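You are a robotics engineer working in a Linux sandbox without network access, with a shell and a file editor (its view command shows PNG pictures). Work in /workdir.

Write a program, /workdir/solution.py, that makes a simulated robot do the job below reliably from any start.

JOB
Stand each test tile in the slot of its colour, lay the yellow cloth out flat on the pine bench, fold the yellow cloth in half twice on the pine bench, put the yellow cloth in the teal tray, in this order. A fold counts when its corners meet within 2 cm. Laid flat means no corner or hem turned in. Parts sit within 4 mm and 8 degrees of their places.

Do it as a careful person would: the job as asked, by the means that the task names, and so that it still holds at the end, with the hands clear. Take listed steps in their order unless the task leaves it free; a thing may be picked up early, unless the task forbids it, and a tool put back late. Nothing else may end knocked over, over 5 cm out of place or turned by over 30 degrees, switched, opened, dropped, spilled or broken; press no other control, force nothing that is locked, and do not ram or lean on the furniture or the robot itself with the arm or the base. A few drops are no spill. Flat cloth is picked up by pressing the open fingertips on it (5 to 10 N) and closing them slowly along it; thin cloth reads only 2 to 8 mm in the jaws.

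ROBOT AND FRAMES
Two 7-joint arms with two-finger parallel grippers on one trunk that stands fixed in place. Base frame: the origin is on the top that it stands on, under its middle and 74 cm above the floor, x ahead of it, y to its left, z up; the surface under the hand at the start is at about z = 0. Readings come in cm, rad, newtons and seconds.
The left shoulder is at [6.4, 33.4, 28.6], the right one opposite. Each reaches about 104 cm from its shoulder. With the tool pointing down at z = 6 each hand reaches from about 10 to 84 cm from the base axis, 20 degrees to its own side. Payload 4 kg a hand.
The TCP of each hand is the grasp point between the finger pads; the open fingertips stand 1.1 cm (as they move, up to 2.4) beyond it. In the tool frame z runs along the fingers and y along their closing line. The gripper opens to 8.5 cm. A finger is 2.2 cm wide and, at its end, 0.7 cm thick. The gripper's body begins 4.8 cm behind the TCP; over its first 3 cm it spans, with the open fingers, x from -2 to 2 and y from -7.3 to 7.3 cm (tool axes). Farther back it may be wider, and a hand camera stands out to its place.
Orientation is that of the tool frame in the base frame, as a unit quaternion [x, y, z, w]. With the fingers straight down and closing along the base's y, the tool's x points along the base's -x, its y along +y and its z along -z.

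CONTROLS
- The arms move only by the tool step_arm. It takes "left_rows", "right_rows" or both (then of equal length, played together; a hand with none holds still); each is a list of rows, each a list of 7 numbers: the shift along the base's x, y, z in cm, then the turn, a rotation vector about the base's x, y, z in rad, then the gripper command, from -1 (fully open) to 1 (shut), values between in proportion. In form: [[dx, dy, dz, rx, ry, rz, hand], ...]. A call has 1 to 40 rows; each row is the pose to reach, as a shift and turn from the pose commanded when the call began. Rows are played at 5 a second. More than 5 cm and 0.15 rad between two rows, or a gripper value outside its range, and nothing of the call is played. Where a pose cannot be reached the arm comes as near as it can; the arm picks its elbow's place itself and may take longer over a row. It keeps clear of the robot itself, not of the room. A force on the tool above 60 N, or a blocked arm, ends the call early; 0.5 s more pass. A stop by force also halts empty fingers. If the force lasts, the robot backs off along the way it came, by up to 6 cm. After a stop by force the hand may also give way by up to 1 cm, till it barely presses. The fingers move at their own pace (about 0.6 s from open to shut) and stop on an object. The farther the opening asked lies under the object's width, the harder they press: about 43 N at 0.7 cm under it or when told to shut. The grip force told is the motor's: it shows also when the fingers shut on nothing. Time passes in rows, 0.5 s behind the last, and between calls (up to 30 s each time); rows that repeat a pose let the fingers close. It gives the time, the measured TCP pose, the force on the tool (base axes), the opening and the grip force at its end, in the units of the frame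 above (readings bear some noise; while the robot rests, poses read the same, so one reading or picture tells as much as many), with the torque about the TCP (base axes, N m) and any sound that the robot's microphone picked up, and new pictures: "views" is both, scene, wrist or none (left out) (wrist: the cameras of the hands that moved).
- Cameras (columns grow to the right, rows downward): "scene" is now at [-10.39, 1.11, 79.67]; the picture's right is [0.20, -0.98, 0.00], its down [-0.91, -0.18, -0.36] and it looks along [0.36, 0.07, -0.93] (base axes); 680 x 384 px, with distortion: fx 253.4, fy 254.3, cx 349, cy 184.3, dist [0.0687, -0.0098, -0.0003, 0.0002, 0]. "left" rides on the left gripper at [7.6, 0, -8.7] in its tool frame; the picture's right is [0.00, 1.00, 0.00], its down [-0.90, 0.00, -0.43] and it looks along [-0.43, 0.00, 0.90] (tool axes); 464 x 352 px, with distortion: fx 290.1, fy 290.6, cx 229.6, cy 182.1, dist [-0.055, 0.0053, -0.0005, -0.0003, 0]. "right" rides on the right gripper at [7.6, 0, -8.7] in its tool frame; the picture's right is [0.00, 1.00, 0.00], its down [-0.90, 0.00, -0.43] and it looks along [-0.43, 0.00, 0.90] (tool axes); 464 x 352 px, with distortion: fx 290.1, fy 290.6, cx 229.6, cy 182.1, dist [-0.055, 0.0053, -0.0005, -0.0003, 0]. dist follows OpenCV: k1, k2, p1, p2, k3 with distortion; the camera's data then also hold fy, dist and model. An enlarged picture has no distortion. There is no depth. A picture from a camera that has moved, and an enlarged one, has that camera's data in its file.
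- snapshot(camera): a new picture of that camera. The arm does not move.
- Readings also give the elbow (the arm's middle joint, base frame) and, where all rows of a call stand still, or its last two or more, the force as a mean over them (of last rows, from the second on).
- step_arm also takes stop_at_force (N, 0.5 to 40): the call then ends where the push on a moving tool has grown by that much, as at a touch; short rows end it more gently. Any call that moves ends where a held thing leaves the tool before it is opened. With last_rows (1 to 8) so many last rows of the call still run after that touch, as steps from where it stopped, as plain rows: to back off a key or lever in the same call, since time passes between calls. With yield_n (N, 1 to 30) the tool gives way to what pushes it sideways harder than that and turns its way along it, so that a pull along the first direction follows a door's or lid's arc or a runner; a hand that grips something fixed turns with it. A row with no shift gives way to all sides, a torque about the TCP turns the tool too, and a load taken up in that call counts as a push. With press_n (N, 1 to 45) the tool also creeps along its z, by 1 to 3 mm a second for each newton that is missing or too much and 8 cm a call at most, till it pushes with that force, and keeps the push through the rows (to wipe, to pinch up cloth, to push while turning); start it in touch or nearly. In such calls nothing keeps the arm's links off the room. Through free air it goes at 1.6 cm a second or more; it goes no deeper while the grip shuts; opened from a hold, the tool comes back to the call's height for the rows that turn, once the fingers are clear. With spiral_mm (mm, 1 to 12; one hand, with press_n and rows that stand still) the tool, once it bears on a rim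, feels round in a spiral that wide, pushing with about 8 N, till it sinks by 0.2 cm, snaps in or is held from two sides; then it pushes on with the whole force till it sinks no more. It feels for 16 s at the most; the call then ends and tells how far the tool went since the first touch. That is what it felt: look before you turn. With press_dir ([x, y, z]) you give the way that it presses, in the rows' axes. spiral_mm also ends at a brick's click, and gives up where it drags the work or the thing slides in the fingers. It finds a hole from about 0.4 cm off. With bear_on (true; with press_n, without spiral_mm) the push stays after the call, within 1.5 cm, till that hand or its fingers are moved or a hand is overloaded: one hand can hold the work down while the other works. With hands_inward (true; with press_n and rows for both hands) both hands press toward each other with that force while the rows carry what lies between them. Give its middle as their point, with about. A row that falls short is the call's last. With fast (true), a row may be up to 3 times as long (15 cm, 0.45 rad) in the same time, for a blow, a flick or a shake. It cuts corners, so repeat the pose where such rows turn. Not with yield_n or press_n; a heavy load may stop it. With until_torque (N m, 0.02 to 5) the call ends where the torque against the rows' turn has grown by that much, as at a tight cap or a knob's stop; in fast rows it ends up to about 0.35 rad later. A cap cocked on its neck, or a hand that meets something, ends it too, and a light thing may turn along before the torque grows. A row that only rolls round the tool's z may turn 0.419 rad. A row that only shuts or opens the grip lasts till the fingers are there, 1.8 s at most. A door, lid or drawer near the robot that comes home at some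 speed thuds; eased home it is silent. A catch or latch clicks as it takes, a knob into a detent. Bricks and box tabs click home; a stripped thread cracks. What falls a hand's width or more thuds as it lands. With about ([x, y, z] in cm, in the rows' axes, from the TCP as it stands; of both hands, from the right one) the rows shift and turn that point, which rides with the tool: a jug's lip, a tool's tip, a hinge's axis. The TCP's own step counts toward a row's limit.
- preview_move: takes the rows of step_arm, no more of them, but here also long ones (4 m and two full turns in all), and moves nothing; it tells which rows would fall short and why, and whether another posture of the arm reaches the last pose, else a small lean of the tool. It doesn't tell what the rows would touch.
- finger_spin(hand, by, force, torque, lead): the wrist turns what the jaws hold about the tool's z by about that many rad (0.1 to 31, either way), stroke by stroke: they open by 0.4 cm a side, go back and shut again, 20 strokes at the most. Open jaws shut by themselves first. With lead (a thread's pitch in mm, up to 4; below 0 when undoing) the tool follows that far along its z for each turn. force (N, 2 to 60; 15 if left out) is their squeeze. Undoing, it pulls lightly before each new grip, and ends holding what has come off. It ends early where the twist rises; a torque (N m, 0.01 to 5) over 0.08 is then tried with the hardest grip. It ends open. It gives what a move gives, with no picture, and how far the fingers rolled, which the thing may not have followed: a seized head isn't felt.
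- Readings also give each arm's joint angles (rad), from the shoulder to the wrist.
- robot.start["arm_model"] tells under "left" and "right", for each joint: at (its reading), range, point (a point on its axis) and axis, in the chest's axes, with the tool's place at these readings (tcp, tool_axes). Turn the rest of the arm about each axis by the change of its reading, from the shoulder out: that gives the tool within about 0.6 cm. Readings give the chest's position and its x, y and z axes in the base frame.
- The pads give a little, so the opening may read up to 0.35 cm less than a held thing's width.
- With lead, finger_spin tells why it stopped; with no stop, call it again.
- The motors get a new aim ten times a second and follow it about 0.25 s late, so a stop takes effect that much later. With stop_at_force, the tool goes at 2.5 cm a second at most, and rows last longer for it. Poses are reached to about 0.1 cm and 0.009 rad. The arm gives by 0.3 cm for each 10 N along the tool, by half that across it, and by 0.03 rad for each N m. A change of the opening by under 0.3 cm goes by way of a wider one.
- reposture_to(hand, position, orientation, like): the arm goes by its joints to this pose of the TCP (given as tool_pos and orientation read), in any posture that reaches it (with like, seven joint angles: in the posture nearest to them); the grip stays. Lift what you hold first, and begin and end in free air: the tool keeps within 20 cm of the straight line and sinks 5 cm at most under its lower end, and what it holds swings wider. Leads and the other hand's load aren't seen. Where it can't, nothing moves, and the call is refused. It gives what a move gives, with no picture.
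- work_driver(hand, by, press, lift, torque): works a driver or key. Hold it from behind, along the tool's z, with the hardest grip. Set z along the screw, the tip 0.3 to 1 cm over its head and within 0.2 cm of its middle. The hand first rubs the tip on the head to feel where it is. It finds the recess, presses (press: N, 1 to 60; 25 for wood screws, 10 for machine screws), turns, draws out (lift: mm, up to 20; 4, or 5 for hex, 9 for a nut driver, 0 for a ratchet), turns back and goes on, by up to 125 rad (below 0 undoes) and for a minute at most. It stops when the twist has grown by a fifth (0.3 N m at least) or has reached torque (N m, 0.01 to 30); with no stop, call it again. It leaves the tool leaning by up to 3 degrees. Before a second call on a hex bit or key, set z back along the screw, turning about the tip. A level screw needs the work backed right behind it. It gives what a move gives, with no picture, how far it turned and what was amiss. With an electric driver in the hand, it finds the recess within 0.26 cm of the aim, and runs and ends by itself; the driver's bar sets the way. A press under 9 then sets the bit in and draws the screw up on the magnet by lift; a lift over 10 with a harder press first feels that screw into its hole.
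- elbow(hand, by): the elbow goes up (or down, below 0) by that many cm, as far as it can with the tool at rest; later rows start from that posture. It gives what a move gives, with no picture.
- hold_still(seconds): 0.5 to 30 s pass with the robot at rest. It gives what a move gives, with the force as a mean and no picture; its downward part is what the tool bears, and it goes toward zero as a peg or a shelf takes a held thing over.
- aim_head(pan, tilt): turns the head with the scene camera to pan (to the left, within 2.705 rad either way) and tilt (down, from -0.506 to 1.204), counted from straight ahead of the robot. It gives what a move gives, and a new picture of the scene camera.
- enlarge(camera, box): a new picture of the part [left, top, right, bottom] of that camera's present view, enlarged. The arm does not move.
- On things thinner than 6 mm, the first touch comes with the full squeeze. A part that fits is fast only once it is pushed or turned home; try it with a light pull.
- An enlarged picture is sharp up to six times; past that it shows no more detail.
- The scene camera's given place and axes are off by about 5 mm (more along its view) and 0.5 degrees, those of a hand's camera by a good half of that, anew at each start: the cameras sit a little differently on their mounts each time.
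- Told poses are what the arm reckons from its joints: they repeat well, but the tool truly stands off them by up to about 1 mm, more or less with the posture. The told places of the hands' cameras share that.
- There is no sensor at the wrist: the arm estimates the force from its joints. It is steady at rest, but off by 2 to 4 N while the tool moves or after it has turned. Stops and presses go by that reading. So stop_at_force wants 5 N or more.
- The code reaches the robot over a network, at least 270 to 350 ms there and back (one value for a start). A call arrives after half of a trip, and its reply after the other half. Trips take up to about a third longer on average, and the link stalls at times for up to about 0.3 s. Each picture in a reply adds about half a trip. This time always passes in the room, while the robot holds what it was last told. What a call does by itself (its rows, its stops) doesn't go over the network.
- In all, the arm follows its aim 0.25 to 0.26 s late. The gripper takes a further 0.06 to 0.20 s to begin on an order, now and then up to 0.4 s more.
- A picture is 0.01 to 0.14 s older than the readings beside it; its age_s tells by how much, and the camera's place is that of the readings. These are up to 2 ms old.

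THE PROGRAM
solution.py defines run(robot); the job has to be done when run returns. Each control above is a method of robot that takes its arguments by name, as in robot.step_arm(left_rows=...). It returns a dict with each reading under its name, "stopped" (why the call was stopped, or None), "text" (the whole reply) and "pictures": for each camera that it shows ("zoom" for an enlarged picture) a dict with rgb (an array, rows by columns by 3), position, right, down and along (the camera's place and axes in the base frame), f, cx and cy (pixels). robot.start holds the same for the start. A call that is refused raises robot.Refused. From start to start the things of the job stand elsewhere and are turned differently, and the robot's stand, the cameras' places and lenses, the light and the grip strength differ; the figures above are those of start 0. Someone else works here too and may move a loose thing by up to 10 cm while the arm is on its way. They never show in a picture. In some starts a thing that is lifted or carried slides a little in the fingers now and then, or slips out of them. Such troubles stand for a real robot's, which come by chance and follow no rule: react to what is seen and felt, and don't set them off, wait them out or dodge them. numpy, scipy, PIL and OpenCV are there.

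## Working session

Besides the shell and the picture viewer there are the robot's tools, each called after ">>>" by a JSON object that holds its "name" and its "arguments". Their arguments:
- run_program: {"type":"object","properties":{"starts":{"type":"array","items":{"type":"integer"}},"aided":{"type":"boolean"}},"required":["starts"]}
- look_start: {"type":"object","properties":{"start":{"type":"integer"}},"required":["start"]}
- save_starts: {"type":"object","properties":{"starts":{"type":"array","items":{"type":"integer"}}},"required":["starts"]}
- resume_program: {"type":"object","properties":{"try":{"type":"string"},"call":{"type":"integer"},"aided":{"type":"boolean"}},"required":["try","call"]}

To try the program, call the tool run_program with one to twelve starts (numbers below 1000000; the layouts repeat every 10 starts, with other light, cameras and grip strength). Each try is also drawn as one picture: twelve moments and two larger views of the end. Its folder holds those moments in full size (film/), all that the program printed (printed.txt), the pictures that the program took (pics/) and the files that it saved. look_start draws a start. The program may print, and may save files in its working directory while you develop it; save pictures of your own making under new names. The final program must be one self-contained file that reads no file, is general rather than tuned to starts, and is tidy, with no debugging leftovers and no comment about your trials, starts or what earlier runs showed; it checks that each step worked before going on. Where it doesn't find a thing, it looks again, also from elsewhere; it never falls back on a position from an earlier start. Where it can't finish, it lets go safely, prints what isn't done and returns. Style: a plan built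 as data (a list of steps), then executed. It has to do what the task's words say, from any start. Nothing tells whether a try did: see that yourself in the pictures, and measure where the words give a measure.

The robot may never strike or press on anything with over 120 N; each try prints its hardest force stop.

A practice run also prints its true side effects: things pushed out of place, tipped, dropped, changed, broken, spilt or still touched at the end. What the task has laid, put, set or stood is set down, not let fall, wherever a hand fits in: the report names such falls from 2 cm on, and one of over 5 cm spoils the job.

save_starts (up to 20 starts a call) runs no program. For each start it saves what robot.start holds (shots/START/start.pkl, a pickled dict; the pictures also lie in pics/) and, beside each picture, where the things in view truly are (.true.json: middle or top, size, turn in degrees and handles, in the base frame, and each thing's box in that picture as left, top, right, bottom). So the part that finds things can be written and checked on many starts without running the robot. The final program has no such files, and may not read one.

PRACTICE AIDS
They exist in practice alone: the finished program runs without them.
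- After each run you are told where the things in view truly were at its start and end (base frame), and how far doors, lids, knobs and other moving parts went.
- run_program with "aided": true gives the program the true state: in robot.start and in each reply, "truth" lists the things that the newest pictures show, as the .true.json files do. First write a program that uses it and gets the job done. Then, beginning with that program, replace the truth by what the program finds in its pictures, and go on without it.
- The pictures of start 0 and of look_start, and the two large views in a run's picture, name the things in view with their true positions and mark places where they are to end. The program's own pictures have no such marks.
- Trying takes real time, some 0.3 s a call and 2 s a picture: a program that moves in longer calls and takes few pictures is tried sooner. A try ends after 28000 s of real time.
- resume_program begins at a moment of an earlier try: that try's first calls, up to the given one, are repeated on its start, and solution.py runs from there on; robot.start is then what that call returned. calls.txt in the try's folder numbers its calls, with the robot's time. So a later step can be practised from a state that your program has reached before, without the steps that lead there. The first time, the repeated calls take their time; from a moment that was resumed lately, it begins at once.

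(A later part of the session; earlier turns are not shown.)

```bash
cd /workdir; ls; ls src dev; wc -l src/*
```

```text
__pycache__
dev
pics
runs
shots
solution.py
src
start0
tmp
dev:
base.py
build.sh
col.py
collect.py
draw.py
e1.py
e10.py
e11.py
e2.py
e3.py
e4.py
e5.py
e6.py
e7.py
e8.py
e9.py
ed.py
f2.py
hooks.py
ids.py
ids_gen.py
lib.py
mock.py
mont.py
rounds.py
t1.py
t2.py
t3.py
t4.py
t5.py
t6.py
t7.py
t8.py
t9.py
vis.py
x1.py
x2.py
xlib.py

src:
10_motion.py
20_vision.py
30_shape.py
40_parts.py
50_job.py
55_tiles.py
60_cloth.py
65_fold.py
70_plan.py
  278 src/10_motion.py
  164 src/20_vision.py
   86 src/30_shape.py
  164 src/40_parts.py
  106 src/50_job.py
  116 src/55_tiles.py
  261 src/60_cloth.py
  120 src/65_fold.py
   39 src/70_plan.py
 1334 total
```

```bash
cd /workdir; cat src/00* 2>/dev/null; cat src/10_motion.py
```

```text
"""Stand the test tiles in their slots, then spread, fold and stow the yellow cloth.

Lengths are in cm and angles in rad, in the base frame. A pose is the vector
[x, y, z, yaw, lean x, lean y, opening]: the place of the shut fingertips, the turn of the hand
about the vertical (0 with its camera toward -x), the way the wrist leans from above the
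fingertips, and the opening of the fingers.
"""
import itertools

import cv2
import numpy as np
from scipy.ndimage import gaussian_filter1d, map_coordinates
from scipy.optimize import least_squares
from scipy.spatial.distance import cdist
from scipy.spatial.transform import Rotation

PI = np.pi
HANDS = ('left', 'right')
OTHER = {'left': 'right', 'right': 'left'}
OUTWARD = {'left': np.array([0, 1.0]), 'right': np.array([0, -1.0])}
SHOULDER = {'left': np.array([6.4, 33.4, 28.6]), 'right': np.array([6.4, -33.4, 28.6])}
UPPER_ARM, FOREARM, WRIST_TO_TIP, TCP_TO_TIP, OPEN = 42.1, 31.4, 33.4, 2.4, 8.5
DOWN = Rotation.from_quat([0, 1, 0, 0])
TRAVEL_Z, GIVE_PER_NEWTON = 17.0, 0.03
# Balls that fill a hand: x, y, z from the fingertips in the tool's axes, and the radius.
HAND_BALLS = np.array([[0, 0, -2, 2], [0, 5, -8, 2.5], [0, -5, -8, 2.5], [7.6, 0, -11, 3],
                       [0, 0, -12, 4], [0, 0, -19, 5], [0, 0, -26, 5.2], [0, 0, -33, 5.5]])


class Trouble(Exception):
    """A step cannot be finished."""


class Askew(Trouble):
    """The cloth has lost its shape and has to be spread again."""


# ---------------------------------------------------------------- geometry

def length(v):
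    return float(np.linalg.norm(v))


def unit(v):
    return np.asarray(v, float) / (length(v) + 1e-12)


def heading(v):
    return float(np.arctan2(v[1], v[0]))


def toward(angle):
    return np.array([np.cos(angle), np.sin(angle)])


def across(v):
    return np.array([-v[1], v[0]])


def wrap(angle, period=2 * PI):
    return (angle + period / 2) % period - period / 2


def pose(xy, z, yaw=PI, lean=(0, 0), gap=0.0):
    return np.array([xy[0], xy[1], z, yaw, lean[0], lean[1], gap], float)


def altered(p, xy=None, z=None, yaw=None, lean=None, gap=None):
    p = p.copy()
    for where, value in ((slice(0, 2), xy), (2, z), (3, yaw), (slice(4, 6), lean), (6, gap)):
        if value is not None:
            p[where] = value
    return p


def rotation(p):
    return Rotation.from_rotvec([-p[5], p[4], 0]) * Rotation.from_rotvec([0, 0, p[3]]) * DOWN


def tcp(p):
    return p[:3] - rotation(p).apply([0, 0, TCP_TO_TIP])


def tip_shortfall(gap):
    """How far open fingertips end short of shut ones."""
    return float(np.interp(gap, [0, 2, 3.5, 5, 6.5, 8.5], [0, 0, 0.1, 0.3, 0.6, 1.3]))


def easy_yaw(hand, xy):
    """The yaw at which the last joint is in the middle of its range."""
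    return heading(np.asarray(xy)[:2] - SHOULDER[hand][:2]) + PI


def reach_strain(hand, p):
    """Zero where the wrist is well in reach and the elbow does not swing out behind the robot."""
    wrist = p[:3] - rotation(p).apply([0, 0, WRIST_TO_TIP]) - SHOULDER[hand]
    d = length(wrist)
    bend = np.arccos(np.clip((UPPER_ARM ** 2 + d * d - FOREARM ** 2) / (2 * UPPER_ARM * d), -1, 1))
    return max(0, 27 - d) + max(0, d - 70) + 30 * max(0, np.arcsin(wrist[2] / d) + bend - 1.8)


def strain(hand, p):
    return reach_strain(hand, p) + 30 * max(0, abs(p[3] - easy_yaw(hand, p)) - 2.7)


def eased(hand, p, axis=None, most=0.7):
    """The pose with the least extra lean along the axis that brings it into easy reach."""
    if axis is None:
        axis = unit(p[:2] - SHOULDER[hand][:2])
    leans = sorted(np.arange(-most, most + 0.01, 0.05), key=abs)
    best = p
    for lean in leans:
        if reach_strain(hand, best) == 0:
            break
        best = min(best, altered(p, lean=p[4:6] + axis * lean), key=lambda q: reach_strain(hand, q))
    return best


def arm_points(hand, p):
    """Points along the upper arm and forearm, with the elbow up, and along the hand."""
    shoulder, along = SHOULDER[hand], rotation(p).apply([0, 0, 1])
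    wrist = p[:3] - WRIST_TO_TIP * along
    d, line = length(wrist - shoulder), unit(wrist - shoulder)
    on = np.clip((UPPER_ARM ** 2 + d * d - FOREARM ** 2) / (2 * d), 0, UPPER_ARM)
    elbow = shoulder + on * line + np.sqrt(UPPER_ARM ** 2 - on ** 2) * unit([0, 0, 1] - line * line[2])
    return (np.vstack([np.linspace(shoulder, elbow, 10), np.linspace(elbow, wrist, 10)]),
            np.linspace(wrist, p[:3] - 10 * along, 8))


def crowding(left, right):
    """Zero where the two hands, and the arms behind them, keep well clear of each other."""
    balls = [p[:3] + rotation(p).apply(HAND_BALLS[:, :3]) for p in (left, right)]
    hands = (cdist(*balls) - HAND_BALLS[:, 3, None] - HAND_BALLS[None, :, 3]).min()
    (arm, hand), (other_arm, other_hand) = arm_points('left', left), arm_points('right', right)
    arms = min(cdist(arm, np.vstack([other_arm, other_hand])).min(), cdist(hand, other_arm).min())
    return 2 * max(0, 0.8 - hands) + max(0, 17.5 - arms)


def look_pose(xy, height, yaw=PI, tilt=0.3):
    """The pose whose camera, at this height, has the spot in the part clear of the fingers."""
    p = pose((0, 0), 0, yaw, toward(yaw) * tilt, OPEN)
    camera, ray = rotation(p).apply([[7.6, 0, -8.7 - TCP_TO_TIP], [-0.26, 0, 0.97]])
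    p[:3] = np.array([xy[0], xy[1], 0]) + ray / ray[2] * height - camera
    return p


# ---------------------------------------------------------------- motion

class Rig:
    """The robot, moved by poses."""

    def __init__(self, robot):
        self.robot, self.state, self.aim = robot, dict(robot.start), {}
        self.camera_error = np.zeros(6)
        for hand, sign in (('left', -1), ('right', 1)):
            yaw = easy_yaw(hand, self.state[hand + '_tool_pos'])
            yaw += sign * self.state[hand + '_joint angles'][6]
            self.aim[hand] = pose((0, 0), 0, yaw, gap=self.gap(hand) if self.gap(hand) > 1 else 0)
            self.aim[hand] = self.measured(hand)

    def gap(self, hand):
        return self.state[hand + '_finger_gap']

    def measured(self, hand):
        turn = Rotation.from_quat(self.state[hand + '_orientation'])
        up, aim = turn.apply([0, 0, -1]), self.aim[hand]
        lean = unit(up[:2]) * np.arccos(np.clip(up[2], -1, 1))
        yaw = (Rotation.from_rotvec([lean[1], -lean[0], 0]) * turn * DOWN.inv()).as_rotvec()[2]
        tip = np.array(self.state[hand + '_tool_pos']) - TCP_TO_TIP * up
        return pose(tip, tip[2], aim[3] + wrap(yaw - aim[3]), lean, aim[6])

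    def call(self, control, **arguments):
        reply = getattr(self.robot, control)(**arguments)
        self.state.update({'pictures': {}, **reply})
        return reply

    def rows(self, hand, track):
        back, origin = rotation(self.aim[hand]).inv(), tcp(self.aim[hand])
        return [np.r_[tcp(p) - origin, (rotation(p) * back).as_rotvec(),
                      np.clip(1 - 2 * p[6] / OPEN, -1, 1)].tolist() for p in track]

    def play(self, tracks, **options):
        """Play one call of poses for each hand; tell whether it ran to its end."""
        rows = {hand + '_rows': self.rows(hand, track) for hand, track in tracks.items()}
        reply = self.call('step_arm', **rows, **options)
        complete = not reply['stopped']
        for hand, track in tracks.items():
            self.aim[hand] = track[-1]
            self.aim[hand] = self.measured(hand)
            miss = self.aim[hand] - track[-1]
            if 'press_n' in options:
                self.aim[hand][2] -= GIVE_PER_NEWTON * options['press_n']
            elif length(miss[:3]) > 1 or length(miss[3:6]) > 0.1:
                complete = False
        return complete

    def tracks(self, ways, step, turn=0.135):
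        ways = {hand: [self.aim[hand], *np.atleast_2d(way)] for hand, way in ways.items()}
        tracks = {hand: [] for hand in ways}
        for i in range(max(map(len, ways.values())) - 1):
            legs = {hand: (way[min(i, len(way) - 1)], way[min(i + 1, len(way) - 1)])
                    for hand, way in ways.items()}
            count = int(np.ceil(max(max(length(b[:3] - a[:3]) / step, length(b[3:6] - a[3:6]) / turn, 1)
                                    for a, b in legs.values())))
            for hand, (a, b) in legs.items():
                tracks[hand] += [a + (b - a) * (j + 1) / count for j in range(count)]
        return tracks

    def move(self, ways, step=4.4, hold=0, views='none', despite_loss=False, **options):
        """Take the hands together through their poses; tell whether they arrived."""
        tracks = {hand: track + track[-1:] * hold for hand, track in self.tracks(ways, step).items()}
        count = total = len(next(iter(tracks.values())))
        while count > 40 or any(length(p[3:6] - self.aim[hand][3:6]) > 2.9
                                for hand, track in tracks.items() for p in track[:count]):
            count -= 1
        complete = self.play({hand: track[:count] for hand, track in tracks.items()},
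                             views=views if count == total else 'none', **options)
        if despite_loss and 'left the tool' in (self.state['stopped'] or ''):
            count = min(total - 1, 1 + min(range(count), key=lambda i: sum(
                length(track[i][:3] - self.aim[hand][:3]) for hand, track in tracks.items())))
        elif count == total or not complete:
            return complete
        return self.move({hand: track[count:] for hand, track in tracks.items()}, 4.5, 0, views, despite_loss, **options)

    def reaches(self, ways):
        """Whether the arms could follow these poses without falling short or meeting."""
        rows = {hand + '_rows': self.rows(hand, track[:40]) for hand, track in self.tracks(ways, 25, 0.9).items()}
        try:
            return 'short' not in self.call('preview_move', **rows)['text']
        except self.robot.Refused:
            return False

    def travel(self, goals, **options):
        """Go up, over the things on the bench and down to the goals."""
        ways, parting = {}, 4.0 * (crowding(*(altered(self.aim[hand], z=TRAVEL_Z) for hand in HANDS)) > 0)
        for hand, goal in goals.items():
            now = self.aim[hand]
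            if length(goal[:2] - now[:2]) < 4 and abs(goal[3] - now[3]) < 0.5:
                ways[hand] = [now, now, goal]
            else:
                ways[hand] = [altered(now, xy=now[:2] + parting * OUTWARD[hand], z=max(now[2], TRAVEL_Z)),
                              altered(goal, z=max(goal[2], TRAVEL_Z)), goal]
        return self.move(ways, **options)

    def part(self):
        """Take the hands away from each other, one after the other."""
        for hand in HANDS:
            now = self.aim[hand]
            away = altered(now, xy=now[:2] + 8 * OUTWARD[hand], z=max(now[2], TRAVEL_Z - 4))
            self.move({hand: eased(hand, away)})

    def picture(self, camera):
        """The picture that came with the last call, or else a new one."""
        if camera not in (self.state.get('pictures') or {}):
            self.call('snapshot', camera=camera)
        picture = dict(self.state['pictures'][camera])
        picture['position'] = np.array(picture['position'], float)
        if camera in HANDS:
            picture['gap'] = self.gap(camera)
        return corrected(picture, self.camera_error) if camera == 'right' else picture

    def look(self, spot, height, yaws=None, also=None):
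        """A picture of the spot from the right hand, while the left hand goes to also."""
        now = self.aim['right'][3]
        views = [look_pose(spot, height, yaw, tilt) for yaw in yaws or np.arange(2, 7) * PI / 4
                 for tilt in np.arange(0.3, -0.35, -0.1)]
        view = min(views, key=lambda p: strain('right', p) + 0.3 * abs(p[3] - now)
                   - 3 * p[4:6] @ toward(p[3]))
        goals = {'right': eased('right', view)}
        if also is not None:
            goals['left'] = also
        if any(length(goal - self.aim[hand]) > 0.4 for hand, goal in goals.items()):
            if not self.travel(goals, hold=2, views='wrist'):
                self.part()
                self.travel(goals, hold=2, views='wrist')
        return self.picture('right')
```

```bash
cd /workdir; cat src/20_vision.py src/30_shape.py
```

```text
# ---------------------------------------------------------------- vision

def axes_of(picture):
    return np.array([picture['right'], picture['down'], picture['along']], float)


def distortion(picture, x, y):
    k1, k2, p1, p2, k3 = picture.get('dist', [0] * 5)
    r2 = x * x + y * y
    radial = r2 * (k1 + r2 * (k2 + r2 * k3))
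    return (x * radial + 2 * p1 * x * y + p2 * (r2 + 2 * x * x),
            y * radial + p1 * (r2 + 2 * y * y) + 2 * p2 * x * y)


def project(picture, points):
    local = (np.asarray(points, float) - picture['position']) @ axes_of(picture).T
    x, y = (np.clip(local[..., i] / np.maximum(local[..., 2], 0.1), -2, 2) for i in (0, 1))
    dx, dy = distortion(picture, x, y)
    return np.stack([picture['cx'] + picture['f'] * (x + dx),
                     picture['cy'] + picture.get('fy', picture['f']) * (y + dy)], -1)


def on_plane(picture, pixels, z):
    """Where the rays through these pixels meet the height z."""
    pixels = np.asarray(pixels, float)
    x = u = (pixels[..., 0] - picture['cx']) / picture['f']
    y = v = (pixels[..., 1] - picture['cy']) / picture.get('fy', picture['f'])
    for _ in range(6):
        dx, dy = distortion(picture, x, y)
        x, y = u - dx, v - dy
    rays = np.stack([x, y, np.ones_like(x)], -1) @ axes_of(picture)
    origin = np.asarray(picture['position'], float)
    return origin[:2] + rays[..., :2] * ((z - origin[2]) / np.minimum(rays[..., 2:], -0.05))


def corrected(picture, error):
    """The picture with its camera shifted and turned by error, given in the camera's own axes."""
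    axes = axes_of(picture)
    right, down, along = Rotation.from_rotvec(error[3:]).as_matrix() @ axes
    return dict(picture, position=picture['position'] + error[:3] @ axes, right=right, down=down, along=along)


def tints(picture):
    """Per pixel: redness, yellowness and lightness as logarithms, relative to the bench's wood."""
    level = np.log(cv2.GaussianBlur(picture['rgb'].astype(np.float32), (0, 0), 0.7) + 4)
    tint = np.dstack([level[..., 0] - level[..., 1], level[..., 1] - level[..., 2], level[..., 1]])
    woody = (tint[..., 0] > 0.22) & (tint[..., 0] < 0.7) & (np.abs(tint[..., 1] - 1.45 * tint[..., 0]) < 0.3)
    return tint - (np.median(tint[woody], 0) if woody.mean() > 0.03 else np.float32([0.35, 0.5, 4.5]))


def is_yellow(red, yellow, light):
    """Full yellow, or the inner part of a patch that a sheen makes paler."""
    strength = np.where((yellow > -0.03) & (red > -0.36), yellow - 1.45 * red, 0)
    return ((strength > 0.33) & (yellow > 0.08)) | (cv2.erode(strength, disc(2)) > 0.2)


COLOURS = {
    'yellow': is_yellow,
    'teal': lambda red, yellow, light: (red < -0.5) & (yellow > -0.57) & (yellow < -0.28),
    'blue': lambda red, yellow, light: (red < -0.38) & (yellow < -0.55),
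    'green': lambda red, yellow, light: (red < -0.48) & (yellow > -0.25),
    'red': lambda red, yellow, light: (red > 0.15) & (yellow - red < -0.55),
    'cream': lambda red, yellow, light: (red < -0.19) & (red > -0.42) & (yellow > -0.47) & (yellow < -0.05)
    & (light > 0.3) & (light > cv2.dilate(cv2.blur(light, (3, 3)), disc(5)) - 0.2),
}


def coloured(picture, colour):
    if 'tints' not in picture:
        picture['tints'] = tints(picture)
    return COLOURS[colour](*np.moveaxis(picture['tints'], 2, 0))


def unobstructed(picture):
    """The part of a hand's picture that neither its frame nor the fingers cut."""
    rows, columns = np.indices(picture['rgb'].shape[:2])
    clear = (rows > 1) & (rows < rows.max() - 1) & (columns > 1) & (columns < columns.max() - 1)
    if 'gap' in picture:
        clear &= (rows < picture['cy'] + 30) | (np.abs(columns - picture['cx']) < 11.5 * picture['gap'] - 10)
    return clear


def disc(radius):
    return cv2.getStructuringElement(cv2.MORPH_ELLIPSE, (2 * radius + 1, 2 * radius + 1))


def evenly_spaced(loop):
    """A closed chain of cells, smoothed and with its points one cell apart."""
    loop = gaussian_filter1d(loop.astype(float), 1.2, axis=0, mode='wrap')
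    loop = np.vstack([loop, loop[:1]])
    run = np.r_[0, np.cumsum(np.linalg.norm(np.diff(loop, axis=0), axis=1))]
    return np.stack([np.interp(np.arange(0, run[-1] + 0.01), run, loop[:, i]) for i in (0, 1)], -1)


class Patch:
    """The largest patch of one colour, seen from above on a level plane."""
    CELL, HALF = 0.2, 45

    def __init__(self, picture, colour, centre, z):
        self.picture, self.colour, self.z, self.origin = picture, colour, z, np.asarray(centre, float) - self.HALF
        steps = np.arange(0, 2 * self.HALF, self.CELL)
        x, y = np.meshgrid(self.origin[0] + steps, self.origin[1] + steps)
        pixels = project(picture, np.dstack([x, y, np.full_like(x, z)])).astype(np.float32)
        self.seen, self.raw = (cv2.remap(mask.astype(np.float32), pixels, None, cv2.INTER_LINEAR) > 0.5
                               for mask in (unobstructed(picture), coloured(picture, colour)))
        mask = cv2.morphologyEx(np.uint8(self.raw & self.seen), cv2.MORPH_CLOSE, disc(2))
        contours = cv2.findContours(mask, cv2.RETR_EXTERNAL, cv2.CHAIN_APPROX_NONE)[0]
        self.mask, self.area = np.zeros_like(mask), 0.0
        if contours:
            contour = max(contours, key=cv2.contourArea)
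            cv2.drawContours(self.mask, [contour], 0, 1, -1)
            self.area = self.mask.sum() * self.CELL ** 2
            self.outline = self.origin + evenly_spaced(contour[::-1, 0]) * self.CELL  # anticlockwise
            self.middle = self.origin + np.argwhere(self.mask).mean(0)[::-1] * self.CELL
            self.whole = bool(self.seen[cv2.dilate(self.mask, disc(2)) > 0].all())
            self.depths = cv2.distanceTransform(self.mask, cv2.DIST_L2, 5) * self.CELL

    def cells(self, points):
        index = np.round((np.asarray(points) - self.origin) / self.CELL).astype(int)
        index = np.clip(index, 0, len(self.mask) - 1)
        return index[..., 1], index[..., 0]

    def depth(self, points):
        """How far inside the patch the points lie."""
        return self.depths[self.cells(points)]

    def unevenness(self, points):
        """How much the lightness varies among the points; ridges and flaps show in it."""
        pixels = project(self.picture, np.c_[points, np.full(len(points), self.z)])
        return float(map_coordinates(self.picture['tints'][..., 2], pixels.T[::-1], order=1, mode='nearest').std())

    def deepest(self):
        return self.origin + np.array(np.unravel_index(self.depths.argmax(), self.depths.shape))[::-1] * self.CELL

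    def rectangle(self):
        """Middle, the axis nearest to x, and the sizes along and across it."""
        middle, sizes, degrees = cv2.minAreaRect(self.outline.astype(np.float32))
        angle = wrap(np.radians(degrees), PI / 2)
        swapped = abs(wrap(np.radians(degrees) - angle, PI)) > 0.1
        return np.array(middle), toward(angle), np.array(sizes[::-1] if swapped else sizes)

    def unmoved(self, picture, slack):
        """Whether a new picture shows the patch's outline within slack of where it was."""
        new, rim = Patch(picture, self.colour, self.origin + self.HALF, self.z), disc(int(slack / self.CELL))
        near = cv2.dilate(self.mask, disc(int(8 / self.CELL))) > 0
        gone = (cv2.erode(self.mask & self.raw, rim) > 0) & new.seen & (cv2.dilate(np.uint8(new.raw), disc(2)) == 0)
        come = (cv2.dilate(self.mask, rim) == 0) & near & (new.mask > 0)
        return (gone.sum() + come.sum()) * self.CELL ** 2 < 5


def blobs(picture, colour, least):
    """The pixels of each patch of a colour that has at least so many, largest first."""
    mask = cv2.morphologyEx(np.uint8(coloured(picture, colour)), cv2.MORPH_OPEN, disc(1))
    count, labels, stats, _ = cv2.connectedComponentsWithStats(mask)
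    order = sorted(range(1, count), key=lambda i: -stats[i, cv2.CC_STAT_AREA])
    return [np.argwhere(labels == i)[:, ::-1] for i in order if stats[i, cv2.CC_STAT_AREA] >= least]


def glimpse(picture, colour, z):
    """Roughly where the largest patch of a colour within the arms' reach lies, or None."""
    spots = [on_plane(picture, pixels.mean(0), z) for pixels in blobs(picture, colour, 25)]
    return next((spot for spot in spots if 8 < spot[0] < 65 and abs(spot[1]) < 110), None)


# ---------------------------------------------------------------- the cloth's outline

SIDE = 27.6


def stretch(cloth, index, start, end):
    """The outline from start to end, in cm along it from its point of this index."""
    steps = np.arange(start / cloth.CELL, end / cloth.CELL, np.sign(end - start)).astype(int)
    return cloth.outline[(index + steps) % len(cloth.outline)]


def line_through(points):
    """Middle, direction and roughness of a run of points."""
    middle = points.mean(0)
    way = np.linalg.svd(points - middle, full_matrices=False)[2][0]
    return middle, way * np.sign(way @ (points[-1] - points[0])), float(np.std((points - middle) @ across(way)))


class Landmark:
    """A point of the outline, the lines that leave it, and how like a true corner it looks."""

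    def __init__(self, cloth, index):
        self.index, self.at = index % len(cloth.outline), cloth.outline[index % len(cloth.outline)]
        a, self.forward, rough_a = line_through(stretch(cloth, index, 0.8, 5))
        b, self.backward, rough_b = line_through(stretch(cloth, index, -0.8, -5))
        angle = (heading(self.backward) - heading(self.forward)) % (2 * PI)
        if 0.8 < angle < 2.2:
            meeting = a + self.forward * np.linalg.solve(np.c_[self.forward, -self.backward], b - a)[0]
            self.at = meeting if length(meeting - self.at) < 0.9 else self.at
        inside = [self.at + u * self.forward + v * self.backward
                  for u, v in itertools.product(np.arange(0.7, 5, 0.5), repeat=2) if u + v < 6.5]
        square = np.exp(-((angle - PI / 2) / 0.33) ** 2 - (max(rough_a, rough_b) / 0.25) ** 2)
        smooth = np.exp(-(cloth.unevenness(inside) / 0.07) ** 2)
        self.trueness = max(square * (0.55 + 0.45 * smooth), np.interp(angle, [1.1, 2.0], [0.4, 0]))


def corners_of(cloth):
    outline, reach = cloth.outline, int(2 / cloth.CELL)
    ahead, behind = np.roll(outline, -reach, 0) - outline, outline - np.roll(outline, reach, 0)
    turn = wrap(np.arctan2(ahead[:, 1], ahead[:, 0]) - np.arctan2(behind[:, 1], behind[:, 0]))
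    sharpest = np.max([np.roll(turn, shift) for shift in range(-reach, reach + 1)], 0)
    return [Landmark(cloth, index) for index in np.flatnonzero((turn == sharpest) & (turn > 0.5))]


def flank_end(cloth, corner, sign):
    """Where the outline stops running straight on from a corner."""
    flank = stretch(cloth, corner.index, 0, sign * SIDE)
    count = 10
    while count < len(flank) and np.abs((flank[:count] - flank[0]) @ across(unit(flank[count] - flank[0]))).max() < 0.7:
        count += 2
    return Landmark(cloth, corner.index + sign * (count - 10))


def straightness(cloth, start, end):
    """Near one where the outline runs straight from start to end, else near zero."""
    run = (end.index - start.index) % len(cloth.outline) * cloth.CELL
    inward = (stretch(cloth, start.index, 0, run) - start.at) @ across(unit(end.at - start.at))
    return np.exp(-(inward.min() / 2) ** 2 - (inward.max() / 3) ** 2)


def pairs_of(cloth, doubtful):
    """Pairs of places to hold, best first, as (merit, straightness, one, other); a whole hem is best."""
    corners = corners_of(cloth)
    pairs = list(itertools.combinations(corners, 2))
    pairs += [(corner, flank_end(cloth, corner, sign)) for corner in corners for sign in (1, -1)]
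    rated = []
    for a, b in pairs:
        span, trueness = length(b.at - a.at), np.sort([a.trueness, b.trueness])
        if span > 14:
            straight = max(straightness(cloth, a, b), straightness(cloth, b, a))
            hem = straight * np.interp(span, [14, 22, 26, SIDE + 0.8, SIDE + 2], [0.3, 0.55, 1, 1, 0])
            merit = trueness @ [0.6, 1] + hem * (0.3 + trueness[1]) + 0.5 * min(span, 24) / 24
            merit -= 0.25 * sum(length(end.at - spot) < 6 for spot in doubtful for end in (a, b))
            rated.append((merit, straight, a, b))
    return sorted(rated, key=lambda pair: -pair[0])


def misfit(cloth):
    """How far the outline stays short of its rectangle: at the corners, and along the sides."""
    middle, axis, sizes = cloth.rectangle()
    local = (cloth.outline - middle) @ np.c_[axis, across(axis)]
    corners = [np.linalg.norm(local - sizes / 2 * signs, axis=1).min()
               for signs in itertools.product((1, -1), repeat=2)]
    return max(corners), float((sizes / 2 - np.abs(local)).min(1).max())
```

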